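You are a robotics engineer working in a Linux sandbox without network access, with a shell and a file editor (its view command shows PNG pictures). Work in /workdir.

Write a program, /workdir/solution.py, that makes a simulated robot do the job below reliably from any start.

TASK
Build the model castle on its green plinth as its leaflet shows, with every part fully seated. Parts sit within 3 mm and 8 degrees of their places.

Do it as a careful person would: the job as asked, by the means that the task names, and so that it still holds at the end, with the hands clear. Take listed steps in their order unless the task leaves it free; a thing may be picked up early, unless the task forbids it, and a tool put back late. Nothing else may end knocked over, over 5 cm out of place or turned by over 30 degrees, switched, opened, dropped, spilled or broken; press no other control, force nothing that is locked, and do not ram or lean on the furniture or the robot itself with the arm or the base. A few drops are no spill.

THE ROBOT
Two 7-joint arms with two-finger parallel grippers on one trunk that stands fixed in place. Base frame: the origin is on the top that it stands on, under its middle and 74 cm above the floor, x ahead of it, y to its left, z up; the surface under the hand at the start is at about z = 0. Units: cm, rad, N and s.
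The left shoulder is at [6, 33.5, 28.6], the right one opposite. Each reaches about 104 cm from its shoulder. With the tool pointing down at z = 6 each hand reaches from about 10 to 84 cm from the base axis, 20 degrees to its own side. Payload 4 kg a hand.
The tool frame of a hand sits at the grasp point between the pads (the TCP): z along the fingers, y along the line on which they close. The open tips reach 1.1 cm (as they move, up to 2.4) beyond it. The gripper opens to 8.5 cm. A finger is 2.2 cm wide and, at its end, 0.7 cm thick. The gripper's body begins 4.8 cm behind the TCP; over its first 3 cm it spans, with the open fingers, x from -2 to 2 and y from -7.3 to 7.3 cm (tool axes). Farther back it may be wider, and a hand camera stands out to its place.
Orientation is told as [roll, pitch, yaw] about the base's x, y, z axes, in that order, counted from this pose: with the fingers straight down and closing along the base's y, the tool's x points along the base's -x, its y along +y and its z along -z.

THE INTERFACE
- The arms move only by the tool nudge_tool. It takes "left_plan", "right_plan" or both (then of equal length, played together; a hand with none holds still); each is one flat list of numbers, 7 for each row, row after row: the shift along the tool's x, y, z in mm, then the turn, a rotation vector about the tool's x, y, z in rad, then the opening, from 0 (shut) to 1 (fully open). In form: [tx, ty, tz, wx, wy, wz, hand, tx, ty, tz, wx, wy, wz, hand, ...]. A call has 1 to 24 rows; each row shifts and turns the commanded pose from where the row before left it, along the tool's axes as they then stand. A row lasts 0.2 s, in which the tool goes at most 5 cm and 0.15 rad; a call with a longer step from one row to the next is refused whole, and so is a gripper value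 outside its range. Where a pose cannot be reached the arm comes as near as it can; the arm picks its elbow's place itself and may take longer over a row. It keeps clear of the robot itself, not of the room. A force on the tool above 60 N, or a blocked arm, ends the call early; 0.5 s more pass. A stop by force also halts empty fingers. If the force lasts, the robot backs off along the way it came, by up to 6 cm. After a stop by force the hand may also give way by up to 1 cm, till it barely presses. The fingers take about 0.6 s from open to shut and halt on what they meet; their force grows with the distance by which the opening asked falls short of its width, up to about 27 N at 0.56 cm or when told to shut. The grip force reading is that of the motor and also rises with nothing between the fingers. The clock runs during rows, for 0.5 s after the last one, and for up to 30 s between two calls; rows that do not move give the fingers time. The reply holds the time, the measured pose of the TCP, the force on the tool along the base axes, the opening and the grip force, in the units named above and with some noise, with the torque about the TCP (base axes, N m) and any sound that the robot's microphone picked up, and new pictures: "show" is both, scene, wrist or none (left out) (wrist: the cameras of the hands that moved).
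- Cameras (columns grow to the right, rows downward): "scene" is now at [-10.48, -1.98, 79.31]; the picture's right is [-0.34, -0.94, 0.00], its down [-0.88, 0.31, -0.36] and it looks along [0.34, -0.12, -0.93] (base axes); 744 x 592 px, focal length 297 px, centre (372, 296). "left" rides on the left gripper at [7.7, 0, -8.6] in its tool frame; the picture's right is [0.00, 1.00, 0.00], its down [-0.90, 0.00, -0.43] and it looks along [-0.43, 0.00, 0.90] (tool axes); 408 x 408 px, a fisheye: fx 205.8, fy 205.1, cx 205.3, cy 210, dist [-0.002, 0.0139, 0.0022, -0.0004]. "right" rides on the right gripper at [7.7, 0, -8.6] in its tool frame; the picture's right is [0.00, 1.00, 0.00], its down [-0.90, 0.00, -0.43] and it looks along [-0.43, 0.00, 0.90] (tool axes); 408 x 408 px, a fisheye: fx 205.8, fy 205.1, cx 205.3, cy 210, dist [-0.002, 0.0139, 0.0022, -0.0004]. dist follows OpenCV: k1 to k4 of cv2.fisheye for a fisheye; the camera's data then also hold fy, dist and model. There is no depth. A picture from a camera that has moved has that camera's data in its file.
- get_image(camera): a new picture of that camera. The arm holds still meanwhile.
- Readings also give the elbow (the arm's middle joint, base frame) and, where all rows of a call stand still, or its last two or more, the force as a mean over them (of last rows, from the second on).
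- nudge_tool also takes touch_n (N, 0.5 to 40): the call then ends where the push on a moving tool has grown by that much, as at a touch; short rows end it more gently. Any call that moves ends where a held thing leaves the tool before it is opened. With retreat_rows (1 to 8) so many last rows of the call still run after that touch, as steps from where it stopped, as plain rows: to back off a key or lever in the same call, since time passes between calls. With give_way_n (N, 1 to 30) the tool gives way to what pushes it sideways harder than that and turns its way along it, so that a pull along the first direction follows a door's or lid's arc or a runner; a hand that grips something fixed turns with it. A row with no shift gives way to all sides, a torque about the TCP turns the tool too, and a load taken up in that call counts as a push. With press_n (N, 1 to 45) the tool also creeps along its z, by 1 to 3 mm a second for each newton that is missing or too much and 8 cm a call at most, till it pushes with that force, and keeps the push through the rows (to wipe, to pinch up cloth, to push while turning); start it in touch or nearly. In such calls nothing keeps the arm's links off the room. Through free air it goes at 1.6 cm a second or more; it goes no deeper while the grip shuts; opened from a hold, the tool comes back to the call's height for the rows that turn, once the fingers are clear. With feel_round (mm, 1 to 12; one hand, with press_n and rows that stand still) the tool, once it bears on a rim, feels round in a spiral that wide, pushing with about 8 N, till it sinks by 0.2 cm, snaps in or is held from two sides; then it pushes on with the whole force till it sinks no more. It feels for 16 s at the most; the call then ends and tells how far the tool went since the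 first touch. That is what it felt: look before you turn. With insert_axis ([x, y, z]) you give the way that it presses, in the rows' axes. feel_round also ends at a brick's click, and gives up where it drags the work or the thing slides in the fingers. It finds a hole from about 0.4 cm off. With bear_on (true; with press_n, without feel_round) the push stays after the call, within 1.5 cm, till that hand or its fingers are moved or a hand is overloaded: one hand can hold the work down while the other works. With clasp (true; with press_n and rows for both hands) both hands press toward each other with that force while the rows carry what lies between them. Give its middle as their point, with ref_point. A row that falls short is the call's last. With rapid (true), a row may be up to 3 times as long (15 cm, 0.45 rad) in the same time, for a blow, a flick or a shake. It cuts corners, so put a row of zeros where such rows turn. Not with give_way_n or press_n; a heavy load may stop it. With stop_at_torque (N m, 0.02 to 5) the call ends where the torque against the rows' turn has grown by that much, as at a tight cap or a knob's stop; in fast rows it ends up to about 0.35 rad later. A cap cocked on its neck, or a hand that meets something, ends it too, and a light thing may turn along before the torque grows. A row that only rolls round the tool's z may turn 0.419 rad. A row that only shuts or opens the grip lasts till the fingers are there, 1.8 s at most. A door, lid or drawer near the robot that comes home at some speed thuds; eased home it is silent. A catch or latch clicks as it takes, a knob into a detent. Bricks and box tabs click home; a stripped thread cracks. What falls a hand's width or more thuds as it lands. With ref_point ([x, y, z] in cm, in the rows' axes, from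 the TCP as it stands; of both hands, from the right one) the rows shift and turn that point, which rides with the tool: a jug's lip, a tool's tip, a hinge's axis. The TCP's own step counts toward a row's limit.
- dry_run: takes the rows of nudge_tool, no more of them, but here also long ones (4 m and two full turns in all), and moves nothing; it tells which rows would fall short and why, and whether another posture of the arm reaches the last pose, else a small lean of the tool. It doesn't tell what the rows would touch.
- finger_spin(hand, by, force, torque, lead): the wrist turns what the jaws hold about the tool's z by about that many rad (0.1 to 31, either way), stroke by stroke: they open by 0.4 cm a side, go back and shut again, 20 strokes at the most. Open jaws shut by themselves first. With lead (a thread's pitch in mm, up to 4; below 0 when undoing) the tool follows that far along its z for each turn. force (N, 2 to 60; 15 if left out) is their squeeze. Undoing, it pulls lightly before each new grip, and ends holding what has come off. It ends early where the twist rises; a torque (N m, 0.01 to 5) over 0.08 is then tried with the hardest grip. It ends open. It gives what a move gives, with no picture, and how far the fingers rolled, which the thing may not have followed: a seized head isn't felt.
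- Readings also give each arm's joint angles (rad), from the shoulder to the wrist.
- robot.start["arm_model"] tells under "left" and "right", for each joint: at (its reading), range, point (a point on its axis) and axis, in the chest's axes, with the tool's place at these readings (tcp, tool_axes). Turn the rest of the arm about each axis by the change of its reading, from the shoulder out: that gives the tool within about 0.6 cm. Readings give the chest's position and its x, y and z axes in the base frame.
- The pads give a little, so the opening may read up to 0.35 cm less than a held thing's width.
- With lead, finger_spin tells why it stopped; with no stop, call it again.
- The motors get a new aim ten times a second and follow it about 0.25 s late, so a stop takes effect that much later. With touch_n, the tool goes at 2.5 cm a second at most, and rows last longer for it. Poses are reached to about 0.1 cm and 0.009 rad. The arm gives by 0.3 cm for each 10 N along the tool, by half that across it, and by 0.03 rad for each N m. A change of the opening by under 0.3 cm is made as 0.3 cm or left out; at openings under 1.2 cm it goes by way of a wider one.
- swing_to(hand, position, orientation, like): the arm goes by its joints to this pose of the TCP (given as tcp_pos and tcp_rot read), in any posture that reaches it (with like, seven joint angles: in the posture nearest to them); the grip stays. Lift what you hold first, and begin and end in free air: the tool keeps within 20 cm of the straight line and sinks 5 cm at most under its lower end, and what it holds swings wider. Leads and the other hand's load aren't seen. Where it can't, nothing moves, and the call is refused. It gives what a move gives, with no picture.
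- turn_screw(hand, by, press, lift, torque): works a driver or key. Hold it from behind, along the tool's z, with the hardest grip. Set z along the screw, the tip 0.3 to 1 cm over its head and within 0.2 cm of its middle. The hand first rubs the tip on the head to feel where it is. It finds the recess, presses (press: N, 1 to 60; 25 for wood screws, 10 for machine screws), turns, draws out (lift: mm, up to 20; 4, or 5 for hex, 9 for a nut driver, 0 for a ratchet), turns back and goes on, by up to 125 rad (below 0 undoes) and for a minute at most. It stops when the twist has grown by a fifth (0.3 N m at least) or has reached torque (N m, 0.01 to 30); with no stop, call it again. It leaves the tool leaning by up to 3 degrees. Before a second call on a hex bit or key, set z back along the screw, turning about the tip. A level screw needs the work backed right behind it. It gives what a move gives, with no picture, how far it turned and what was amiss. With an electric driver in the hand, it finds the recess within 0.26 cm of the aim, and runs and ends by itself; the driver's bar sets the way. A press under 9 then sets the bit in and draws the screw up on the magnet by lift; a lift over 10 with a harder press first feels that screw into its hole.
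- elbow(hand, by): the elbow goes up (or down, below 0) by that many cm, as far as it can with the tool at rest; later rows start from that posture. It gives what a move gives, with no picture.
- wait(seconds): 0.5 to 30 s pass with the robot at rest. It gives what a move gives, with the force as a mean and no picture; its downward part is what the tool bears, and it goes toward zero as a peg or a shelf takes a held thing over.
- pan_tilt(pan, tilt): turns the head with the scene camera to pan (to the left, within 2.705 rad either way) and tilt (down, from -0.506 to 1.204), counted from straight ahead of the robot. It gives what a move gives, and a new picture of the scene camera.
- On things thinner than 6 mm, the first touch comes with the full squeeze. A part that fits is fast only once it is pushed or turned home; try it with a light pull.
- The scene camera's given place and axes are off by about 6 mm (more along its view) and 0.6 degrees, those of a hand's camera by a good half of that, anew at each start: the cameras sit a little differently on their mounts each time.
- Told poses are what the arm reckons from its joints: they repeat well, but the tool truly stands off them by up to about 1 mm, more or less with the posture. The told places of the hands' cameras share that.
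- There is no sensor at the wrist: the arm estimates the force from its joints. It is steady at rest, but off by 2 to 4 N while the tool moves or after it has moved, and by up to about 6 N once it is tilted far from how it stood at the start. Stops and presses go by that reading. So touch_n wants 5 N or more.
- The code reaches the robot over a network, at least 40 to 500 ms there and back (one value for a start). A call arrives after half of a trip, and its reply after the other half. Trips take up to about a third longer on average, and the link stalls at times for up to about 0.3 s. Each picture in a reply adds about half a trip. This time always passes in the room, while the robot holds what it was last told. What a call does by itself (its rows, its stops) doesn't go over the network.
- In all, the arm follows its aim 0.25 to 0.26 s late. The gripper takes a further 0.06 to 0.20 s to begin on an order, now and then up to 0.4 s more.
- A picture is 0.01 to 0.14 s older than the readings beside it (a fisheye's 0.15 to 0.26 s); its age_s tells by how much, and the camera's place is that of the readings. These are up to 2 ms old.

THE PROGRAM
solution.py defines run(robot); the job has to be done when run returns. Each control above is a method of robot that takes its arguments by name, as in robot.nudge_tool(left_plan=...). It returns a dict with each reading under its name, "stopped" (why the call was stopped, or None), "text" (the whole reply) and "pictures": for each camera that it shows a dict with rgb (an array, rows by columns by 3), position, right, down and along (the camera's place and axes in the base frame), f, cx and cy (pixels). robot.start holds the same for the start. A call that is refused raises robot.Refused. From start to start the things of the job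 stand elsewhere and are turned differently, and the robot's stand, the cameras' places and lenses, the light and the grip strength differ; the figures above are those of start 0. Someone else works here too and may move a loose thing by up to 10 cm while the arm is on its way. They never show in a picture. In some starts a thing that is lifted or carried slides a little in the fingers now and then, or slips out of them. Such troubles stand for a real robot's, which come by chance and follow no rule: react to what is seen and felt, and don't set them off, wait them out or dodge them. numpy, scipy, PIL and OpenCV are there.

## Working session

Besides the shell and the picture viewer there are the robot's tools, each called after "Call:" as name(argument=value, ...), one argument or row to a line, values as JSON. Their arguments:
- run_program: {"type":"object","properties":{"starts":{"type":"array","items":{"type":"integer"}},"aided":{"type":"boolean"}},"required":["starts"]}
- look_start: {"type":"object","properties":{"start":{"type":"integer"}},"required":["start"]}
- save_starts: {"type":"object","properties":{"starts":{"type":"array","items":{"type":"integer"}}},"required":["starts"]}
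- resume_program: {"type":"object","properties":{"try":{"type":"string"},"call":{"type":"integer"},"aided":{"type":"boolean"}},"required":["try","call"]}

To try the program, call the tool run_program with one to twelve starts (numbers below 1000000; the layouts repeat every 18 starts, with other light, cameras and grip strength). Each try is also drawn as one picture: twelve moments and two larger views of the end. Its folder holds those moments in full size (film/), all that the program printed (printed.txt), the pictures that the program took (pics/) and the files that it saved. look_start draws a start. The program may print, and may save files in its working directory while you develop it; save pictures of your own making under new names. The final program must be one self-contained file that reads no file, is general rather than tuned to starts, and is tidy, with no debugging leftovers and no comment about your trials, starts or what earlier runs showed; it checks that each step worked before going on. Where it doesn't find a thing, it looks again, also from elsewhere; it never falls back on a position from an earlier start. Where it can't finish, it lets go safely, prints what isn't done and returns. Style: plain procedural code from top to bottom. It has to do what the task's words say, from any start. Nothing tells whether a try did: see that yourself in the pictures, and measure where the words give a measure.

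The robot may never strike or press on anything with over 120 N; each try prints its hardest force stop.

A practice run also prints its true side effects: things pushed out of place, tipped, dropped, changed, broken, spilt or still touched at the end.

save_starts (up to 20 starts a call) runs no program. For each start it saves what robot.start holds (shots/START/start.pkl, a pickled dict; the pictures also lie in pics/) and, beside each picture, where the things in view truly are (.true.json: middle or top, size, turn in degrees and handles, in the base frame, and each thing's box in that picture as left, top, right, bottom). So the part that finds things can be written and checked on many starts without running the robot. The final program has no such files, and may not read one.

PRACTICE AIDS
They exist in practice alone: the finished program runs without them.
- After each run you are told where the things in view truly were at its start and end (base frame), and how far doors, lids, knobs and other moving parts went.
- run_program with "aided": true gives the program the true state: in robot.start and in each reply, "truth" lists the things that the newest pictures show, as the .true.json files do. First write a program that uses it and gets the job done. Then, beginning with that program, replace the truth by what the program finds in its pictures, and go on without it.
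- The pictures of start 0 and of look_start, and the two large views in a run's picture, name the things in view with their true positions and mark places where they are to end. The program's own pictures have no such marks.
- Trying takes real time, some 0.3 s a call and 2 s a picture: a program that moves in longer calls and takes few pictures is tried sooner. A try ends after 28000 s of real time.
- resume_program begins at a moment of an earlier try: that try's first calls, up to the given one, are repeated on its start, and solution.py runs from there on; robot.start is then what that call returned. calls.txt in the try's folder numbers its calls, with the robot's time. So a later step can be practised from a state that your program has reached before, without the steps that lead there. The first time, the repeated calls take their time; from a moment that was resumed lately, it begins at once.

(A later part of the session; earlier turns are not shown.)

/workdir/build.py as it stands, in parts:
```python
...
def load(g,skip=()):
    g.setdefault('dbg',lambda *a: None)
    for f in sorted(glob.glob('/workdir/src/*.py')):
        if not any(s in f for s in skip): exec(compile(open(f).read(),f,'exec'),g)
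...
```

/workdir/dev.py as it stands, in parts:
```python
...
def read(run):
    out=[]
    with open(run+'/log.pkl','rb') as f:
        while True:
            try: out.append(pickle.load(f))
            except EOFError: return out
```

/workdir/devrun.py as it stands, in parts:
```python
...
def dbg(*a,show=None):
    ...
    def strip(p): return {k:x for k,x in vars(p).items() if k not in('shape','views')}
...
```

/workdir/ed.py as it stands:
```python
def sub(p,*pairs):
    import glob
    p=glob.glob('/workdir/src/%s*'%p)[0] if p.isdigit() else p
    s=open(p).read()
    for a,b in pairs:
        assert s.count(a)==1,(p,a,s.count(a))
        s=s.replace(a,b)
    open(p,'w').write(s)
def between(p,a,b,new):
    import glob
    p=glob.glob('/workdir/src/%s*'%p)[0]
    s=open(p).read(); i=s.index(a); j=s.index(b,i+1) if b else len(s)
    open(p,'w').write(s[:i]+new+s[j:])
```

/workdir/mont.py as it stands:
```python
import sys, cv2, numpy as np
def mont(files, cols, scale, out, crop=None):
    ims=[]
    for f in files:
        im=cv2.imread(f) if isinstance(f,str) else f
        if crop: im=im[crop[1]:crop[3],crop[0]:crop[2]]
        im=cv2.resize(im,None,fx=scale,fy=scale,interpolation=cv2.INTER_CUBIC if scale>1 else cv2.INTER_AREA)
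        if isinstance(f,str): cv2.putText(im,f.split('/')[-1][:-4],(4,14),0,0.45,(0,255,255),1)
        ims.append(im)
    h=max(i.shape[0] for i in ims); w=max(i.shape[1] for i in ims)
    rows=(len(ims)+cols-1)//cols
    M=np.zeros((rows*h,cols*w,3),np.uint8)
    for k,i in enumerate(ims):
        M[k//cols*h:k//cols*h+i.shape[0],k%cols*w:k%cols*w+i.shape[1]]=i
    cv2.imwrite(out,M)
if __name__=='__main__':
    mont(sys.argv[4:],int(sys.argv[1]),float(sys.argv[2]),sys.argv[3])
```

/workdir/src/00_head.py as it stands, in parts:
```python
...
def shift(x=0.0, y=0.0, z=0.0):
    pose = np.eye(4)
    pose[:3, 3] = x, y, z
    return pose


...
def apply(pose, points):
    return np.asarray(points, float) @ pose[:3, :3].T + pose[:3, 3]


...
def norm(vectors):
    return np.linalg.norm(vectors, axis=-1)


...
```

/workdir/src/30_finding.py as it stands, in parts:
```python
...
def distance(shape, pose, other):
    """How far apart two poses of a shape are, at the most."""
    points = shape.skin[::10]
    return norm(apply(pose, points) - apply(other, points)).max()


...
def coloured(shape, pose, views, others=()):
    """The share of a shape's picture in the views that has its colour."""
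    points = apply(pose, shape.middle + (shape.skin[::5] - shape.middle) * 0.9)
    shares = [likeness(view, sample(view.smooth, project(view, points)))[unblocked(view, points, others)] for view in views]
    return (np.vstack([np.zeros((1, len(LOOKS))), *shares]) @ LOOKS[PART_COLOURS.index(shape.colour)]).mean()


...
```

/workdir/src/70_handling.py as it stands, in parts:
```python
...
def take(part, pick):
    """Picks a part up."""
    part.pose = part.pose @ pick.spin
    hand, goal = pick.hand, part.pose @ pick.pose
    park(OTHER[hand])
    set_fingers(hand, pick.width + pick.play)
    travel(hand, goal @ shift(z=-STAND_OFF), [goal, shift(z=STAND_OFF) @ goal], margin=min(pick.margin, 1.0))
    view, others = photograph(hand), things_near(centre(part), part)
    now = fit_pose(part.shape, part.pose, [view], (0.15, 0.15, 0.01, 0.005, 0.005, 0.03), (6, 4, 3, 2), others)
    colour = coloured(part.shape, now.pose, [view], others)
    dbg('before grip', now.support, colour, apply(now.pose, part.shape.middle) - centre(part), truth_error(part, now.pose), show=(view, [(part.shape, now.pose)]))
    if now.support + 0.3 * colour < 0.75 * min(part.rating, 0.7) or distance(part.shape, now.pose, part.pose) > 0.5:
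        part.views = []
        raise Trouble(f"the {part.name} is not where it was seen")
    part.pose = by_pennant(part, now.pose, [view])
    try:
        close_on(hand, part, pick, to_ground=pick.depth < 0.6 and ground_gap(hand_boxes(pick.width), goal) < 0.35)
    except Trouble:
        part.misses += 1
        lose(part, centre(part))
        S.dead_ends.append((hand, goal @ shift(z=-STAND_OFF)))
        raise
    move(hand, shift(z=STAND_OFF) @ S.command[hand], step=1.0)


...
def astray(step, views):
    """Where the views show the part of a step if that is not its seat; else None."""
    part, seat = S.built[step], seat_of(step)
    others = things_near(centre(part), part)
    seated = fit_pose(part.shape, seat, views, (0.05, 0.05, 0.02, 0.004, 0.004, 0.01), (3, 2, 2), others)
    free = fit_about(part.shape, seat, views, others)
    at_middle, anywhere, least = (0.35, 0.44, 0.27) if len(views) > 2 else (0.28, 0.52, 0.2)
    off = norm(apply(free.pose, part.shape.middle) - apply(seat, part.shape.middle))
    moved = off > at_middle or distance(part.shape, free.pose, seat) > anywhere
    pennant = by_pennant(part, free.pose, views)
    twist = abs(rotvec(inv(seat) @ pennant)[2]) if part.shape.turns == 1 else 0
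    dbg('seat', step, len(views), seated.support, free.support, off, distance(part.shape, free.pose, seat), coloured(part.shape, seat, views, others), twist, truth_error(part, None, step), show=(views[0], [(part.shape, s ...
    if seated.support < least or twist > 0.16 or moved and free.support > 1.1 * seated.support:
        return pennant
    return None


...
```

View /workdir/v/ov.png

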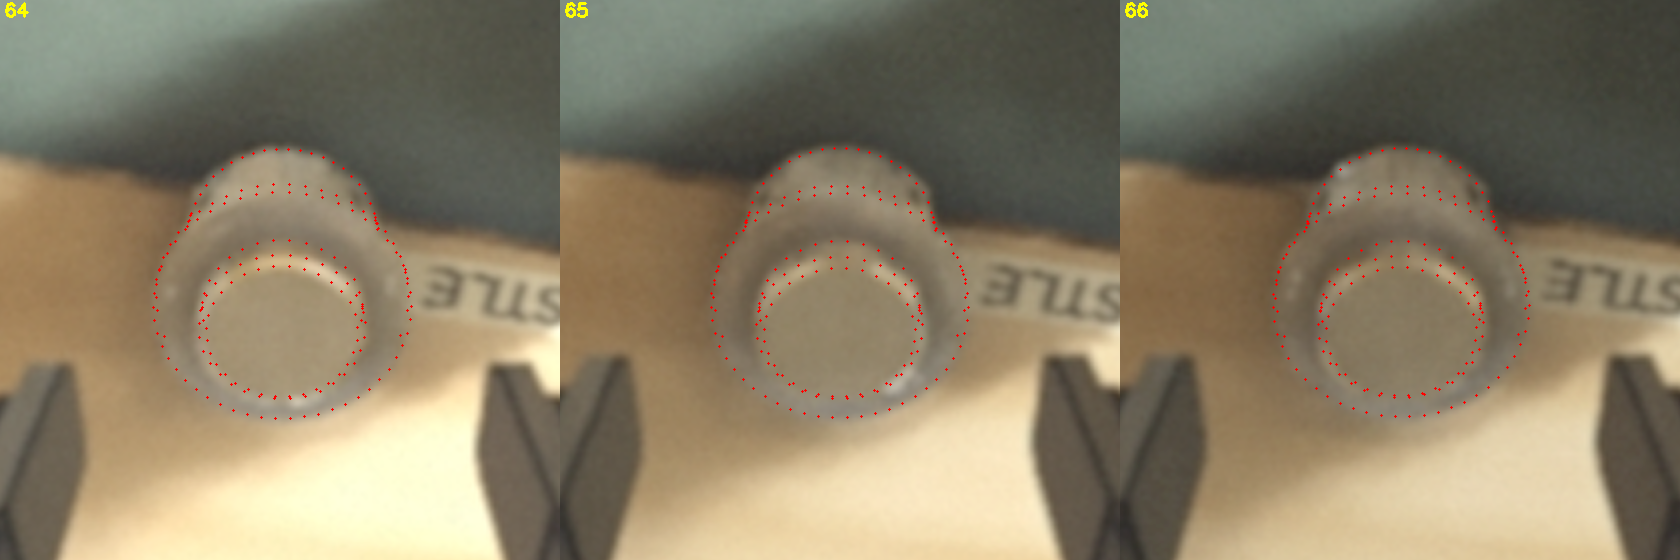

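```bash
cd /workdir; python3 - <<'EOF'
import glob,re,numpy as np
good=[]
for f in sorted(glob.glob('runs/0[123]*/dbg.txt')):
    for l in open(f):
        m=re.search(r'before grip (\S+) (\S+) \[(.*?)\] T\[(.*?)\]',l)
        if m:
            s,c=float(m[1]),float(m[2]); e=np.linalg.norm([float(x) for x in m[4].split()]); d=np.linalg.norm([float(x) for x in m[3].split()])
            if e>.5: print(f[5:16],s,c,round(d,2),round(e,2))
            else: good.append(s)
print(len(good),np.sort(good)[:25])
EOF
for s in 229 225 224; do echo "== $s"; grep -n "STEP\|TROUBLE\|UNSEAT\|SLID\|search\|DRAG" runs/031_start$s/dbg.txt | cut -c1-130 | awk '{printf "%s\n",$0}' | grep -B1 -v STEP | grep -v '^--' | head -48; done
```

```text
018_start36 0.08 0.0 0.06 8.43
018_start37 0.06 0.01 0.11 7.64
018_start41 0.54 0.82 0.08 0.51
018_start41 0.26 0.35 0.02 1.57
018_start41 0.14 0.36 0.11 1.8
018_start41 0.04 0.07 0.07 44.2
018_start41 0.07 0.44 0.02 44.67
018_start41 0.08 0.0 0.0 45.1
018_start42 0.08 0.01 0.05 9.49
021_start38 0.25 0.53 0.22 5.09
022_start47 0.48 0.78 0.02 0.55
022_start47 0.42 0.5 0.11 0.58
022_start47 0.45 0.77 0.16 0.84
022_start48 0.4 0.5 0.06 0.55
022_start48 0.48 0.35 0.04 0.55
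022_start48 0.11 0.01 0.07 62.02
022_start48 0.05 0.26 0.02 61.92
022_start48 0.07 0.11 0.05 61.79
022_start48 0.06 0.31 0.04 61.72
023_start37 0.11 0.24 0.08 7.5
023_start37 0.29 0.3 0.01 0.94
023_start40 0.58 0.77 0.08 1.84
023_start40 0.55 0.67 0.03 1.75
023_start48 0.53 0.43 0.01 3.71
023_start48 0.28 0.3 0.12 8.25
023_start48 0.27 0.24 0.07 8.28
023_start48 0.26 0.27 0.05 8.38
023_start48 0.2 0.21 0.02 8.3
023_start48 0.13 0.22 0.12 8.34
023_start48 0.12 0.17 0.08 7.42
023_start48 0.21 0.24 0.14 7.9
023_start48 0.21 0.22 0.03 8.13
023_start48 0.36 0.74 0.12 3.12
023_start48 0.43 0.72 0.09 3.3
023_start48 0.32 0.75 0.06 3.18
023_start48 0.47 0.72 0.1 3.35
023_start48 0.33 0.76 0.06 3.21
023_start48 0.43 0.69 0.06 3.3
023_start48 0.35 0.8 0.06 3.18
023_start48 0.44 0.71 0.06 3.32
023_start48 0.33 0.7 0.08 3.18
023_start48 0.43 0.71 0.11 3.32
023_start48 0.34 0.72 0.06 3.19
023_start48 0.44 0.73 0.09 3.34
023_start48 0.33 0.74 0.08 3.18
023_start48 0.43 0.7 0.09 3.32
024_start51 0.08 0.0 0.1 6.24
024_start57 0.45 0.63 0.17 1.98
024_start57 0.38 0.75 0.06 0.56
025_start43 0.55 0.58 0.07 6.51
025_start43 0.48 0.89 0.04 0.56
025_start43 0.34 0.82 0.08 0.61
025_start43 0.5 0.88 0.03 0.55
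027_start39 0.35 0.59 0.11 0.96
028_start46 0.53 0.85 0.08 1.57
029_start21 0.11 0.01 0.1 5.63
031_start22 0.5 0.84 0.08 1.87
031_start22 0.59 0.62 0.17 0.53
031_start22 0.47 0.62 0.3 0.65
870 [0.26 0.28 0.29 0.3  0.31 0.32 0.33 0.33 0.34 0.35 0.35 0.36 0.36 0.36
 0.36 0.37 0.37 0.37 0.37 0.37 0.37 0.37 0.37 0.37 0.38]
== 229
66: 213  804 | STEP 3 keep
77: 233  857 | TROUBLE the keep has slipped out of the left hand
83: 254  905 | search 1 ((keep 0.64 [27.16 -16.49 2.94] T[0.16 0.11 0.04] yaw+0 tilt 91/90))
93: 271  945 | TROUBLE the keep has slipped out of the right hand
102: 293  992 | search 1 ((keep 0.69 [26.91 -16.47 2.97] T[0.11 0.03 0.07] yaw-1 tilt 90/90))
113: 315 1056 | TROUBLE the keep has slipped out of the right hand
119: 324 1076 | UNSEATED 0
124: 338 1108 | search 1 ((keep 0.66 [9.73 -10.71 2.15] T[0.03 0.09 0.15] yaw+5 tilt 90/90))
135: 362 1177 | SLID 0.64
137: 362 1177 | TROUBLE the short wall has slid in the left hand
150: 382 1225 | TROUBLE the left hand did not get there: no way
178: 433 1371 | STEP 4 gate
189: 453 1416 | TROUBLE the gate has slipped out of the left hand
201: 477 1471 | search 1 ((gate 0.61 [40.95 33.37 4.24] T[-0.05 0.07 0.04] yaw+0 tilt 0/0))
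219: 505 1553 | STEP 5 portcullis
230: 525 1619 | SLID 0.47
252: 548 1682 | TROUBLE the portcullis does not go in
258: 553 1714 | SLID 1.93
260: 553 1714 | TROUBLE the portcullis has slid in the right hand
273: 599 1916 | search 1 ((portcullis 0.57 [23.54 -10.46 4.43] T[-0.06 0.14 -0.17] yaw+1 tilt 0/0))
332: 700 2191 | STEP 8 tower foot
339: 716 2234 | TROUBLE the tower foot has slipped out of the right hand
351: 745 2308 | search 1 ((tower foot 0.60 [15.91 12.26 2.69] T[0.01 0.06 -0.01] yaw+0 tilt 13/14))
437: 881 2656 | STEP 13 battlement
444: 894 2682 | TROUBLE the battlement has slipped out of the left hand
449: 906 2707 | UNSEATED 11
456: 918 2746 | search 1 ((battlement 0.65 [18.06 -27.02 1.88] T[0.06 0.18 -0.02] yaw-0 tilt 13/14))
496: 996 2967 | STEP 14 flag
520:1037 3084 | TROUBLE the pennant points askew
== 225
28: 156  647 | STEP 1 short wall
53: 208  831 | SLID 1.72
55: 208  831 | TROUBLE the short wall has slid in the right hand
147: 374 1272 | STEP 6 gatehouse top
154: 391 1319 | TROUBLE the gatehouse top has slipped out of the left hand
157: 401 1344 | UNSEATED 5
168: 416 1391 | search 1 ((gatehouse top 0.65 [31.46 39.12 2.44] T[-0.04 0.02 -0.06] yaw+0 tilt 1/0))
202: 462 1548 | TROUBLE the portcullis does not go in
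369: 729 2336 | STEP 14 flag
377: 746 2379 | TROUBLE the flag has slipped out of the right hand
390: 771 2446 | search 1 ((flag 0.73 [36.36 -28.50 3.40] T[-0.14 0.10 -0.10] yaw-0 tilt 5/4))
407: 802 2555 | TROUBLE the pennant points askew
== 224
10: 125  542 | STEP 0 short wall
21: 147  644 | SLID 0.64
23: 147  644 | TROUBLE the short wall has slid in the right hand
80: 244  901 | STEP 4 gate
83: 247  909 | TROUBLE the right hand did not get there: no way
115: 310 1147 | STEP 6 gatehouse top
123: 329 1189 | TROUBLE the left hand did not get hold of the gatehouse top
131: 353 1249 | search 1 ((gatehouse top 0.61 [35.39 40.13 2.56] T[-0.01 0.03 0.06] yaw-0 tilt 2/0))
149: 379 1326 | STEP 7 tower foot
159: 394 1515 | TROUBLE the right hand did not get there: no way
305: 668 2302 | STEP 14 flag
320: 691 2369 | SLID 0.52
322: 691 2369 | TROUBLE the flag has slid in the right hand
350: 720 2461 | TROUBLE the flag does not go in
356: 725 2481 | SLID 0.40
364: 734 2507 | TROUBLE the pennant points askew
387: 781 2615 | UNSEATED 14
406: 815 2701 | TROUBLE the pennant points askew
```

```bash
cd /workdir; python3 - <<'EOF'
from ed import *
sub('70',("""    colour = coloured(part.shape, now.pose, [view], others)
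""","""    colour = max(0.3 * coloured(part.shape, now.pose, [view], others), 0.5 * now.support)  # colours fail in deep shade
"""),
("""    if now.support + 0.3 * colour < 0.75 * min(part.rating, 0.7) or distance(part.shape, now.pose, part.pose) > 0.5:
        part.views = []
""","""    if now.support + colour < 0.75 * min(part.rating, 0.7) or distance(part.shape, now.pose, part.pose) > 0.5:
        part.views = []
        S.dead_ends.append((hand, goal @ shift(z=-STAND_OFF)))
"""))
EOF
grep -h -B1 UNSEATED runs/029*/dbg.txt runs/031*/dbg.txt | grep seat | cut -c1-150; echo; sed -n 118,124p runs/031_start224/dbg.txt | cut -c1-160; echo;  grep -B4 "did not get hold" runs/031_start226/dbg.txt | cut -c1-160; echo; sed -n 168,225p runs/031_start225/dbg.txt | grep -v "elbow\|plinth\|base\|recheck" | cut -c1-160
```

```text
 591 1545 | seat 2 4 0.16 0.23 0.46 0.93 0.04 0 T[-4.44 0.13 1.68] yaw-0 tilt 0/108 <ov69>
 591 1546 | seat 0 4 0.33 0.44 0.32 0.71 0.44 0 T[0.10 0.05 -0.32] yaw-1 tilt 0/8 <ov71>
 902 2290 | seat 14 4 0.37 0.50 0.24 0.46 1.15 0.03 T[-0.16 0.22 -0.08] yaw-2 tilt 0/4 <ov113>
 781 2615 | seat 14 4 0.43 0.56 0.23 0.45 1.22 0.01 T[0.11 0.20 -0.07] yaw+4 tilt 0/4 <ov89>
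 401 1344 | seat 5 4 0.36 0.40 0.27 0.48 0.76 0 T[0.08 -0.05 -0.05] yaw-0 tilt 0/0 <ov34>
 324 1076 | seat 0 4 0.32 0.39 0.38 0.45 0.36 0 T[0.23 0.15 -0.02] yaw-0 tilt 0/0 <ov24>
 906 2707 | seat 11 4 0.50 0.56 0.23 0.49 0.97 0 T[-0.01 0.22 -0.00] yaw+0 tilt 0/0 <ov106>

 321 1172 | recheck gatehouse top 0.64 0.66 0.41 [0.08 -0.05 0.02] T[-0.01 0.06 -0.01] yaw+0 tilt 0/0
 321 1173 | inspected gatehouse top 3 0.65 0.40 [0.031 -0.008 -0.037] T[0.02 0.06 -0.05] yaw+0 tilt 0/0
 321 1174 | pick left place 6.20 0.38 0.60 0.00 0.00
 324 1182 | before grip 0.50 0.84 [0.04 0.07 0.00] T[1.87 0.02 -0.05] yaw+0 tilt 0/0 <ov28>
 327 1187 | closed 0.10 False 0.00 6.20 (0.10 0.00 1.90)
 329 1189 | TROUBLE the left hand did not get hold of the gatehouse top
 336 1210 | elbow right [0.60 0.79 -0.70 1.20 0.14 1.32 -1.70]

 236  783 | inspected keep 2 0.72 0.53 [0.38 -0.16 0.30] T[0.44 -0.15 0.34] yaw-0 tilt 91/90
 236  786 | pick left hand over 4.00 0.29 0.35 1.83 0.24
 239  793 | before grip 0.59 0.62 [-0.05 0.16 -0.00] T[0.40 0.02 0.34] yaw+14 tilt 91/90 <ov16>
 241  796 | closed 1.26 False 5.00 4.00 (0.70 -1.30 0.50)
 243  798 | TROUBLE the left hand did not get hold of the keep

 416 1391 | search 1 ((gatehouse top 0.65 [31.46 39.12 2.44] T[-0.04 0.02 -0.06] yaw+0 tilt 1/0))
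 426 1430 | inspected portcullis 3 0.57 0.37 [-0.12 0.06 -0.11] T[-0.30 -0.00 -0.16] yaw-0 tilt 5/0
 426 1435 | pick right place 0.40 0.60 0.35 0.00 0.09
 430 1444 | before grip 0.48 0.83 [-0.022 0.028 -0.000] T[-0.33 0.02 -0.16] yaw-0 tilt 5/0 <ov40>
 433 1450 | closed 0.04 False 0.40 0.40 (2.10 0.50 0.80)
 434 1456 | action place
 436 1460 | hold portcullis 0.31 0.47 11.98 [-0.016 0.014 -0.000] T[-0.27 -0.05 -0.10] yaw-0 tilt 0/5 <ov41>
 439 1485 | measured 0.33 0.38 0.33 T[-0.24 0.04 -0.19] yaw-0 tilt 0/4 T[-0.27 -0.09 -0.10] yaw-0 tilt 2/4 <ov42>
 439 1485 | aside True 0
 442 1495 | hold portcullis 0.40 0.50 1.75 [-0.026 -0.041 -0.001] T[-0.21 -0.07 -0.13] yaw-0 tilt 0/3 <ov43>
 444 1500 | touch 0 [-0.01 -0.04 5.88] (1.10 0.10 2.70) True T[-0.18 -0.05 -6.05] yaw-0 tilt 0/3
 445 1504 | pressed 5.86 (0.60 -2.50 12.40) T[-0.18 -0.05 -6.05] yaw-0 tilt 0/3
 447 1506 | hold portcullis 0.48 0.52 0.94 [0.018 0.020 0.000] T[-0.09 -0.01 -0.02] yaw-0 tilt 0/2 <ov44>
 449 1512 | touch 1 [0.02 0.13 6.01] (1.70 0.70 0.90) True T[-0.16 0.08 -6.05] yaw-0 tilt 0/3
 450 1516 | pressed 6.01 (1.10 -1.50 11.80) T[-0.26 -0.02 -6.05] yaw-0 tilt 0/3
 452 1520 | hold portcullis 0.30 0.43 2.18 [0.012 0.037 0.000] T[-0.13 -0.01 -0.05] yaw-0 tilt 1/3 <ov45>
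 454 1527 | touch 2 [-0.05 0.03 6.02] (1.10 -0.20 0.80) True T[-0.16 -0.12 -6.04] yaw-0 tilt 0/2
 455 1530 | pressed 6.00 (1.30 -3.20 12.60) T[-0.06 -0.22 -6.04] yaw-0 tilt 0/3
 457 1534 | hold portcullis 0.43 0.47 0.99 [-0.001 0.004 0.000] T[-0.13 -0.07 0.01] yaw-0 tilt 0/2 <ov46>
 459 1539 | touch 3 [0.04 -0.05 5.99] (0.60 0.70 0.40) True T[-0.07 0.05 -5.94] yaw-0 tilt 0/2
 460 1542 | pressed 5.99 (0.20 -1.10 11.80) T[-0.07 0.05 -5.94] yaw-0 tilt 0/2
 462 1548 | TROUBLE the portcullis does not go in
 462 1548 | action place
 464 1551 | hold portcullis 0.41 0.52 11.89 [-0.026 0.058 -0.000] T[-0.07 -0.01 0.06] yaw-0 tilt 0/2 <ov47>
 467 1572 | measured 0.24 0.46 0.45 T[-0.08 -0.03 0.05] yaw-0 tilt 0/2 T[-0.07 -0.18 0.02] yaw-0 tilt 2/2 <ov48>
 467 1572 | aside True 0
 470 1580 | hold portcullis 0.38 0.47 2.10 [0.011 -0.042 0.000] T[-0.06 0.03 0.03] yaw-0 tilt 0/1 <ov49>
 472 1586 | touch 0 [-0.09 -0.02 5.98] (0.90 -0.10 0.70) True T[-0.06 -0.11 -6.04] yaw-0 tilt 0/1
 473 1589 | pressed 5.98 (0.10 -2.00 12.10) T[-0.16 -0.11 -5.94] yaw-0 tilt 0/1
 475 1592 | hold portcullis 0.48 0.49 0.94 [0.012 0.005 0.000] T[-0.03 0.06 0.09] yaw-0 tilt 0/1 <ov50>
 477 1598 | touch 1 [-0.04 0.01 6.04] (0.90 0.70 0.30) True T[-0.01 -0.10 -6.04] yaw-0 tilt 0/2
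 478 1602 | pressed 6.03 (0.30 -2.30 12.00) T[-0.01 -0.10 -6.04] yaw-0 tilt 0/2
 480 1606 | hold portcullis 0.28 0.44 0.94 [0.006 -0.055 -0.000] T[-0.08 -0.05 0.02] yaw-0 tilt 1/2 <ov51>
 483 1628 | touch 2 [0.023 0.054 -0.024] (0.50 0.30 0.80) True T[-0.11 0.06 -0.04] yaw-0 tilt 0/1
 486 1632 | seat 5 1 0.38 0.50 0.05 0.18 0.72 0 T[-0.21 0.06 -0.04] yaw-0 tilt 0/0 <ov52>
```

```bash
cd /workdir; cat > seatstat.py <<'EOF'
import glob,re,numpy as np,sys
rows=[]
for f in sorted(sum((glob.glob('runs/%s*/dbg.txt'%a) for a in sys.argv[1:]),[])):
    for l in open(f):
        m=re.search(r'\| seat (\d+) (\d+) (\S+) (\S+) (\S+) (\S+) (\S+) (\S+) T\[(.*?)\] yaw(\S+) tilt \d+/(\d+)',l)
        if m and int(m[2])>2:
            e=np.array([float(x) for x in m[9].split()])
            rows.append((f[5:-8],int(l[:4]),int(m[1]),float(m[3]),float(m[4]),float(m[5]),float(m[6]),e,int(m[11]),abs(float(m[10]))))
bad=lambda r: abs(r[7][2])>.22 or np.linalg.norm(r[7][:2])>.45 or r[8]>6 or r[9]>7
print(len(rows)); print('true')
for r in rows:
    if bad(r) and np.linalg.norm(r[7])<1.5: print(*r)
print('good but far')
for r in rows:
    if not bad(r) and ((r[5]>.32 or r[6]>.42) and r[4]>1.1*r[3] or r[3]<.29): print(*r)
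EOF
python3 seatstat.py 02 03
```

```text
754
true
021_start38 360 6 0.23 0.26 0.32 0.54 [-1.25  0.    0.07] 13 0.0
021_start39 210 4 0.38 0.45 0.14 0.46 [-0.03  0.14 -0.28] 3 0.0
022_start47 424 5 0.38 0.41 0.16 0.18 [ 0.05 -0.01 -0.11] 180 0.0
023_start37 199 1 0.22 0.4 0.39 0.89 [ 0.01 -0.45 -0.09] 12 0.0
023_start37 652 2 0.25 0.42 0.38 0.85 [-0.36  0.13 -0.13] 10 0.0
023_start37 956 0 0.19 0.4 0.9 1.3 [-0.04  0.71 -0.14] 17 0.0
023_start47 208 1 0.19 0.41 0.52 1.12 [-0.05 -0.48 -0.14] 15 0.0
023_start47 684 0 0.22 0.42 0.54 0.94 [ 0.03 -0.41 -0.13] 13 0.0
023_start48 256 1 0.24 0.4 0.5 0.91 [ 0.    0.48 -0.14] 12 0.0
023_start48 1154 1 0.22 0.47 0.46 0.96 [-0.12 -0.31 -0.12] 13 0.0
027_start39 447 2 0.3 0.48 1.0 1.21 [-0.07 -0.84 -0.3 ] 2 0.0
028_start46 710 14 0.38 0.51 0.34 0.34 [-0.14  0.18 -0.11] 3 10.0
029_start218 591 0 0.33 0.44 0.32 0.71 [ 0.1   0.05 -0.32] 8 1.0
good but far
029_start219 902 14 0.37 0.5 0.24 0.46 [-0.16  0.22 -0.08] 4 2.0
031_start224 781 14 0.43 0.56 0.23 0.45 [ 0.11  0.2  -0.07] 4 4.0
031_start225 401 5 0.36 0.4 0.27 0.48 [ 0.08 -0.05 -0.05] 0 0.0
031_start228 429 5 0.28 0.3 0.16 0.24 [-0.    0.02 -0.06] 0 0.0
031_start229 324 0 0.32 0.39 0.38 0.45 [ 0.23  0.15 -0.02] 0 0.0
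031_start229 906 11 0.5 0.56 0.23 0.49 [-0.01  0.22 -0.  ] 0 0.0
```

```bash
cd /workdir; cat > t27.py <<'EOF'
from ov import *
import re
def nominal(step):
    _,b,p,_=STEPS[step]; return (S.plinth if b is None else nominal(b))@p
rows=[]
for f in sorted(glob.glob('runs/0[23]*/dbg.txt')):
    for l in open(f):
        m=re.search(r'\| seat (\d+) (\d+) (\S+) (\S+) (\S+) (\S+) (\S+) (\S+) T\[(.*?)\] yaw(\S+) tilt \d+/(\d+) <ov(\d+)',l)
        if m and int(m[2])>2:
            e=np.array([float(x) for x in m[9].split()]); step=int(m[1])
            v,th,_,S.plinth,*_=pickle.load(open(f[:-7]+'ov/%s.pkl'%m[12],'rb')); sh=SHAPES[STEPS[step][0]]
            base=sh.skin[sh.skin[:,2]<.3]; lift=(apply(th[1][1],base)-apply(nominal(step),base))[:,2]
            bad=abs(e[2])>.22 or norm(e[:2])>.45 or int(m[11])>6 or abs(float(m[10]))>7
            if norm(e)<1.5: rows.append((bad,f[5:-8],int(l[:4]),step,float(m[4])/float(m[3]),float(m[5]),float(m[6]),lift.max(),lift.mean()))
for r in rows:
    if r[0] or r[4]>1.1 and (r[7]>.24 or r[6]>.42 or r[5]>.33): print(*r[:4],np.round(r[4:],2))
EOF
python3 t27.py | sort
```

```text
False 025_start46 168 14 [1.4  0.25 0.36 0.26 0.25]
False 025_start46 218 14 [1.36 0.2  0.34 0.25 0.24]
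False 029_start218 609 14 [1.19 0.26 0.32 0.29 0.28]
False 029_start218 729 14 [1.2  0.22 0.26 0.24 0.24]
False 029_start219 902 14 [1.35 0.24 0.46 0.22 0.2 ]
False 031_start224 781 14 [1.3  0.23 0.45 0.17 0.16]
False 031_start225 401 5 [1.11 0.27 0.48 0.04 0.01]
False 031_start226 256 0 [1.16 0.27 0.33 0.28 0.24]
False 031_start226 702 14 [1.12 0.21 0.33 0.24 0.23]
False 031_start229 281 0 [1.11 0.24 0.38 0.27 0.18]
False 031_start229 281 2 [1.1  0.23 0.31 0.24 0.17]
False 031_start229 324 0 [1.22 0.38 0.45 0.38 0.34]
False 031_start229 324 1 [1.16 0.26 0.27 0.26 0.26]
False 031_start229 324 2 [1.11 0.26 0.29 0.28 0.26]
False 031_start229 729 3 [1.17 0.26 0.28 0.26 0.24]
False 031_start229 906 11 [1.12 0.23 0.49 0.21 0.15]
True 021_start38 360 6 [1.13 0.32 0.54 0.42 0.21]
True 021_start39 210 4 [1.18 0.14 0.46 0.39 0.1 ]
True 022_start47 424 5 [ 1.08  0.16  0.18 -0.14 -0.15]
True 023_start37 199 1 [1.82 0.39 0.89 0.22 0.09]
True 023_start37 652 2 [ 1.68  0.38  0.85  0.08 -0.04]
True 023_start37 956 0 [2.11 0.9  1.3  0.32 0.17]
True 023_start47 208 1 [2.16 0.52 1.12 0.35 0.21]
True 023_start47 684 0 [1.91 0.54 0.94 0.2  0.1 ]
True 023_start48 1154 1 [2.14 0.46 0.96 0.23 0.11]
True 023_start48 256 1 [1.67 0.5  0.91 0.21 0.08]
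True 027_start39 447 2 [1.6  1.   1.21 0.65 0.33]
True 028_start46 710 14 [1.34 0.34 0.34 0.21 0.2 ]
True 029_start218 591 0 [1.33 0.32 0.71 0.63 0.33]
```

```bash
cd /workdir; sed -i 's/lift.max(),lift.mean()))/lift.max(),np.ptp(lift)))/; s/if r\[0\] or r\[4\]>1.1 and .*: print/if r[0] or r[4]>1.1 and r[8]>.26: print/' t27.py; python3 t27.py | sort
```

```text
True 021_start38 360 6 [1.13 0.32 0.54 0.42 0.42]
True 021_start39 210 4 [1.18 0.14 0.46 0.39 0.57]
True 022_start47 424 5 [ 1.08  0.16  0.18 -0.14  0.03]
True 023_start37 199 1 [1.82 0.39 0.89 0.22 0.28]
True 023_start37 652 2 [1.68 0.38 0.85 0.08 0.27]
True 023_start37 956 0 [2.11 0.9  1.3  0.32 0.27]
True 023_start47 208 1 [2.16 0.52 1.12 0.35 0.31]
True 023_start47 684 0 [1.91 0.54 0.94 0.2  0.22]
True 023_start48 1154 1 [2.14 0.46 0.96 0.23 0.26]
True 023_start48 256 1 [1.67 0.5  0.91 0.21 0.25]
True 027_start39 447 2 [1.6  1.   1.21 0.65 0.65]
True 028_start46 710 14 [1.34 0.34 0.34 0.21 0.02]
True 029_start218 591 0 [1.33 0.32 0.71 0.63 0.62]
```

```bash
cd /workdir; python3 - <<'EOF'
from ed import *
sub('70',("(0.35, 0.44, 0.27) if","(0.42, 0.58, 0.25) if"),
("""    moved = off > at_middle or distance(part.shape, free.pose, seat) > anywhere
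""","""    cocked = np.ptp(apply(free.pose, part.shape.skin[part.shape.skin[:, 2] < 0.1])[:, 2]) > 0.33
    moved = cocked or off > at_middle or distance(part.shape, free.pose, seat) > anywhere
"""))
EOF
python3 - <<'EOF'
import glob,re,numpy as np
for f in sorted(glob.glob('/workdir/runs/0[23]*/dbg.txt')):
    for l in open(f):
        m=re.search(r'\| seat (\d+) (\d+) (\S+) (\S+) (\S+) (\S+) (\S+) (\S+) T\[(.*?)\]',l)
        if m and int(m[2])>2 and np.linalg.norm([float(x) for x in m[9].split()])>=1.5: print(f[14:-8],l[10:75].strip())
EOF
awk '/STEP 2 /{f=1} /STEP 3 /{f=0} f' runs/031_start228/dbg.txt | grep -v "elbow\|plinth\|base\|recheck" | cut -c1-160;  sed -n 219,275p runs/031_start229/dbg.txt | grep -v "elbow\|plinth\|base\|recheck" | cut -c1-160
```

```text
023_start40 | seat 2 4 0.39 0.47 0.27 0.56 0.50 0 T[0.08 -1.94 -0.27] yaw-0 t
023_start40 | seat 2 4 0.38 0.48 0.40 0.69 0.48 0 T[0.06 -1.99 -0.29] yaw-0 t
023_start48 | seat 2 4 0.31 0.44 0.25 0.67 0.28 0 T[0.01 -3.62 -0.43] yaw-0 t
023_start48 | seat 2 4 0.32 0.45 0.24 0.63 0.33 0 T[-0.01 -3.63 -0.41] yaw-0
023_start48 | seat 2 4 0.33 0.46 0.23 0.65 0.31 0 T[-0.00 -3.61 -0.42] yaw-0
023_start48 | seat 2 4 0.36 0.46 0.23 0.61 0.38 0 T[0.01 -3.65 -0.42] yaw-0 t
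023_start48 | seat 2 4 0.32 0.45 0.25 0.67 0.31 0 T[0.00 -3.61 -0.42] yaw-0 t
023_start48 | seat 2 4 0.36 0.48 0.29 0.68 0.36 0 T[0.07 -3.77 -0.42] yaw-0 t
023_start48 | seat 2 4 0.35 0.46 0.29 0.67 0.38 0 T[0.07 -3.78 -0.41] yaw-0 t
023_start48 | seat 2 4 0.32 0.44 0.27 0.62 0.31 0 T[-0.01 -3.71 -0.41] yaw-0
023_start48 | seat 2 4 0.36 0.46 0.26 0.61 0.34 0 T[-0.00 -3.70 -0.40] yaw-0
024_start57 | seat 2 4 0.12 0.17 0.70 1.44 0.50 0 T[-2.67 0.00 2.37] yaw-1 ti
024_start57 | seat 1 4 0.16 0.23 0.77 1.16 0.14 0 T[3.91 -0.22 -0.02] yaw+3 t
024_start57 | seat 0 4 0.21 0.24 0.56 1.12 0.22 0 T[2.87 -0.13 -0.03] yaw+4 t
025_start43 | seat 5 4 0.27 0.36 0.27 0.32 0.67 0 T[5.80 0.47 3.34] yaw-0 til
029_start218 | seat 2 4 0.16 0.23 0.46 0.93 0.04 0 T[-4.44 0.13 1.68] yaw-0 ti
 168  712 | STEP 2 long wall
 177  740 | inspected long wall 3 0.63 0.45 [0.05 -0.02 -0.08] T[0.03 0.02 0.00] yaw-0 tilt 0/0
 177  740 | pick right place 1.20 0.22 0.60 0.00 0.00
 181  751 | before grip 0.58 0.66 [-0.07 0.04 -0.00] T[-0.04 0.05 -0.00] yaw-0 tilt 0/0 <ov9>
 184  757 | closed 0.07 False 1.20 1.20 (1.40 0.30 0.90)
 185  761 | action place
 189  783 | TROUBLE the long wall has slipped out of the right hand
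 198  807 | seat 1 4 0.32 0.33 0.18 0.23 0.50 0 T[-0.04 0.01 -0.00] yaw-0 tilt 0/0 <ov10>
 198  808 | seat 0 4 0.34 0.34 0.09 0.14 0.29 0 T[0.00 0.01 -0.02] yaw-0 tilt 0/0 <ov11>
 210  843 | on seat 0.56 0.46
 210  843 | search 1 ((long wall 0.56 [30.55 -3.53 4.50] T[-0.05 0.07 -0.00] yaw+0 tilt 1/0))
 220  880 | inspected long wall 3 0.58 0.47 [0.013 0.015 0.001] T[-0.03 0.08 0.00] yaw+0 tilt 0/0
 220  880 | pick right place 1.20 0.22 0.60 0.00 0.00
 224  890 | before grip 0.54 0.52 [-0.07 0.02 0.00] T[-0.10 0.11 0.00] yaw+0 tilt 0/0 <ov12>
 227  895 | closed 0.08 False 1.20 1.20 (-0.30 2.10 2.00)
 228  900 | action place
 232  917 | hold long wall 0.49 0.52 0.36 [0.026 0.027 -0.009] T[-0.02 -0.03 0.02] yaw-1 tilt 0/0 <ov13>
 235  926 | hold long wall 0.37 0.45 4.26 [-0.000 0.028 -0.002] T[0.02 -0.05 0.57] yaw-0 tilt 0/0 <ov14>
 237  932 | touch 0 [0.02 -0.03 0.63] (0.00 0.50 1.70) True T[0.03 0.02 0.01] yaw-0 tilt 0/0
 238  936 | pressed 0.62 (-0.90 -0.30 11.30) T[0.03 0.02 0.01] yaw-0 tilt 0/0
 240  940 | hold long wall 0.39 0.50 4.90 [-0.010 0.011 -0.002] T[0.01 -0.00 0.57] yaw+0 tilt 0/0 <ov15>
 242  949 | touch 1 [-0.02 -0.03 0.57] (-0.50 0.30 1.40) True T[0.02 -0.07 -0.00] yaw-0 tilt 0/0
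 243  954 | pressed 0.56 (-1.70 -1.50 12.20) T[0.02 -0.07 -0.00] yaw-0 tilt 0/0
 245  958 | hold long wall 0.40 0.47 4.89 [-0.002 0.010 0.000] T[0.01 -0.04 0.58] yaw-0 tilt 0/0 <ov16>
 247  965 | touch 2 [-0.04 -0.08 0.63] (1.70 -0.90 -0.10) True T[0.12 -0.05 -0.00] yaw-0 tilt 0/0
 248  969 | pressed 0.61 (0.00 -2.30 12.20) T[0.02 -0.05 -0.00] yaw-0 tilt 0/0
 249 1026 | felt 0.53 False T[0.02 -0.05 -0.00] yaw-1 tilt 0/1
 251 1033 | hold long wall 0.40 0.49 4.32 [0.005 0.029 -0.001] T[-0.01 0.01 0.60] yaw-0 tilt 1/1 <ov17>
 253 1043 | touch 3 [0.02 -0.07 0.63] (2.90 0.30 1.00) True T[0.06 0.05 -0.01] yaw-0 tilt 0/0
 254 1048 | pressed 0.61 (3.60 -2.30 9.90) T[0.06 0.05 -0.01] yaw-0 tilt 0/0
 256 1057 | TROUBLE the long wall does not go in
 256 1058 | action place
 258 1061 | hold long wall 0.30 0.52 3.39 [0.037 0.050 -0.002] T[0.04 -0.00 0.52] yaw+0 tilt 0/1 <ov18>
 263 1094 | measured 0.78 0.61 0.33 T[0.01 0.02 0.58] yaw-0 tilt 0/1 T[0.00 0.03 0.05] yaw-1 tilt 2/1 <ov19>
 263 1094 | SLID 0.78
 263 1094 | aside True 0
 263 1094 | TROUBLE the long wall has slid in the right hand
 264 1102 | action place
 266 1105 | hold long wall 0.52 0.53 0.08 [0.046 0.024 -0.003] T[0.05 -0.02 0.01] yaw+0 tilt 0/1 <ov20>
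 271 1132 | measured 0.08 0.57 0.57 T[0.03 -0.02 0.12] yaw-0 tilt 0/1 T[0.01 -0.02 0.11] yaw-0 tilt 1/1 <ov21>
 271 1132 | aside True 0
 274 1142 | hold long wall 0.50 0.50 0.18 [0.023 0.004 -0.002] T[-0.03 0.04 0.01] yaw-0 tilt 0/1 <ov22>
 276 1150 | touch 0 [-0.03 -0.02 0.09] (0.00 -0.30 -0.30) True T[-0.05 0.03 -0.01] yaw-0 tilt 0/1
 279 1155 | seat 2 1 0.51 0.51 0.07 0.15 0.48 0 T[-0.05 0.03 -0.01] yaw-0 tilt 0/0 <ov23>
 505 1553 | STEP 5 portcullis
 512 1569 | inspected portcullis 3 0.65 0.42 [-0.01 -0.00 0.10] T[-0.06 0.13 -0.05] yaw+0 tilt 0/0
 512 1570 | pick right place 0.40 0.49 0.60 0.00 0.00
 515 1574 | before grip 0.44 0.64 [-0.029 0.043 0.000] T[-0.09 0.18 -0.05] yaw-1 tilt 0/0 <ov48>
 518 1579 | closed 0.09 False 0.41 0.40 (0.30 0.50 0.30)
 519 1582 | action place
 522 1594 | hold portcullis 0.30 0.51 12.67 [0.028 0.004 0.000] T[0.12 0.00 -0.01] yaw+0 tilt 0/2 <ov49>
 525 1619 | measured 0.47 0.43 0.34 T[0.02 -0.03 0.07] yaw-0 tilt 0/1 T[-0.00 0.28 0.39] yaw-1 tilt 0/1 <ov50>
 525 1619 | SLID 0.47
 525 1619 | aside True 0
 528 1626 | hold portcullis 0.47 0.49 3.02 [0.01 -0.07 0.00] T[-0.01 0.31 0.35] yaw-1 tilt 0/2 <ov51>
 530 1632 | touch 0 [-0.07 -0.03 6.32] (0.50 -0.80 1.00) True T[0.10 0.26 -5.98] yaw-1 tilt 0/2
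 531 1635 | pressed 6.24 (-0.20 -0.80 10.30) T[-0.00 0.16 -5.88] yaw-1 tilt 0/3
 533 1638 | hold portcullis 0.33 0.42 0.60 [-0.003 -0.047 -0.000] T[-0.01 0.46 0.05] yaw-1 tilt 1/3 <ov52>
 535 1645 | touch 1 [-0.10 0.03 5.92] (0.40 -0.40 0.10) True T[-0.04 0.45 -5.97] yaw+0 tilt 0/6
 536 1648 | pressed 5.74 (0.30 0.40 10.30) T[-0.04 0.35 -5.77] yaw+0 tilt 0/8
 538 1651 | hold portcullis 0.44 0.49 1.93 [-0.01 -0.06 -0.00] T[-0.02 0.62 -0.03] yaw-0 tilt 0/8 <ov53>
 540 1658 | touch 2 [-0.24 -0.06 5.64] (0.00 -0.80 0.40) True T[0.03 0.50 -5.77] yaw-1 tilt 0/10
 541 1662 | pressed 5.53 (0.10 0.00 9.90) T[0.03 0.40 -5.67] yaw-1 tilt 0/12
 543 1666 | hold portcullis 0.33 0.41 3.26 [-0.012 0.058 0.000] T[0.05 0.86 -0.22] yaw-1 tilt 0/12 <ov54>
 545 1671 | touch 3 [0.04 0.01 5.66] (0.00 -1.30 0.20) True T[0.09 0.97 -5.77] yaw-1 tilt 0/12
 546 1675 | pressed 5.52 (-0.20 0.50 9.80) T[-0.01 0.87 -5.77] yaw-1 tilt 0/14
 548 1682 | TROUBLE the portcullis does not go in
 548 1682 | action place
 550 1685 | hold portcullis 0.27 0.41 10.79 [0.01 0.06 0.00] T[0.05 1.05 -0.16] yaw-1 tilt 1/14 <ov55>
 553 1714 | measured 1.93 0.41 0.26 T[-0.00 1.02 -0.17] yaw-1 tilt 1/14 T[-0.02 0.11 0.15] yaw-1 tilt 13/14 <ov56>
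 553 1714 | SLID 1.93
 553 1714 | aside True 0
 553 1714 | TROUBLE the portcullis has slid in the right hand
 553 1724 | action aside
 583 1870 | seat 4 6 0.44 0.45 0.04 0.12 0.48 0 T[0.01 0.10 -0.04] yaw+0 tilt 0/0 <ov57>
 583 1871 | seat 3 6 0.38 0.39 0.09 0.20 0.63 0 T[0.01 0.11 -0.04] yaw-1 tilt 0/0 <ov58>
 583 1873 | seat 2 6 0.43 0.44 0.11 0.16 0.52 0 T[-0.09 0.01 -0.04] yaw+0 tilt 0/0 <ov59>
 583 1874 | seat 1 6 0.36 0.37 0.04 0.12 0.51 0 T[0.02 0.01 -0.04] yaw+0 tilt 0/0 <ov60>
 583 1875 | seat 0 6 0.40 0.40 0.09 0.17 0.44 0 T[0.01 0.01 -0.03] yaw+0 tilt 0/0 <ov61>
 599 1916 | on seat 0.35 0.31
 599 1916 | search 1 ((portcullis 0.57 [23.54 -10.46 4.43] T[-0.06 0.14 -0.17] yaw+1 tilt 0/0))
 607 1939 | inspected portcullis 3 0.57 0.36 [0.06 -0.04 0.12] T[0.00 0.11 -0.05] yaw+1 tilt 0/0
```

```bash
cd /workdir; python3 - <<'EOF'
from ed import *
sub('70',("(0.42, 0.58, 0.25) if","(0.42, 0.58, 0.27) if"))
import glob,re,numpy as np
for f in sorted(glob.glob('/workdir/runs/02[3-9]*/dbg.txt')+glob.glob('/workdir/runs/03*/dbg.txt')):
    L=open(f).read().split('\n'); name=''
    for i,l in enumerate(L):
        if '| hold' in l or '| inspected' in l: name=l.split()[4]
        m=re.search(r'measured (\S+) (\S+) (\S+) T\[(.*?)\].*?T\[(.*?)\]',l)
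        if m and 'SLID' in L[i+1]:
            a,b=[np.array([float(x) for x in m[k].split()]) for k in (4,5)]
            if np.linalg.norm(b[:2])>np.linalg.norm(a[:2])+.1 or np.linalg.norm(b)>.4: print(f[14:-8],name,m[1],m[2],m[3],a,b)
EOF
grep -c SLID runs/02[3-9]*/dbg.txt runs/03*/dbg.txt | awk -F: '{s+=$2} END {print s}'
```

```text
023_start40 long 0.91 0.55 0.40 [ 0.02 -1.82  0.32] [ 0.08 -1.71 -0.  ]
024_start50 flag 0.48 0.40 0.39 [-0.02  0.1  -0.14] [-0.02  0.32  0.09]
028_start45 flag 0.93 0.37 0.21 [0.01 0.01 0.98] [-0.19  0.02  0.05]
028_start45 flag 0.27 0.38 0.39 [0.01 0.13 0.04] [0.01 0.24 0.22]
031_start224 flag 0.52 0.45 0.42 [-0.04 -0.02 -0.05] [-0.05  0.25  0.27]
031_start226 short 0.87 0.53 0.30 [ 0.05 -0.03  0.89] [0.2  0.04 0.12]
031_start229 portcullis 0.47 0.43 0.34 [ 0.02 -0.03  0.07] [-0.    0.28  0.39]
39
```

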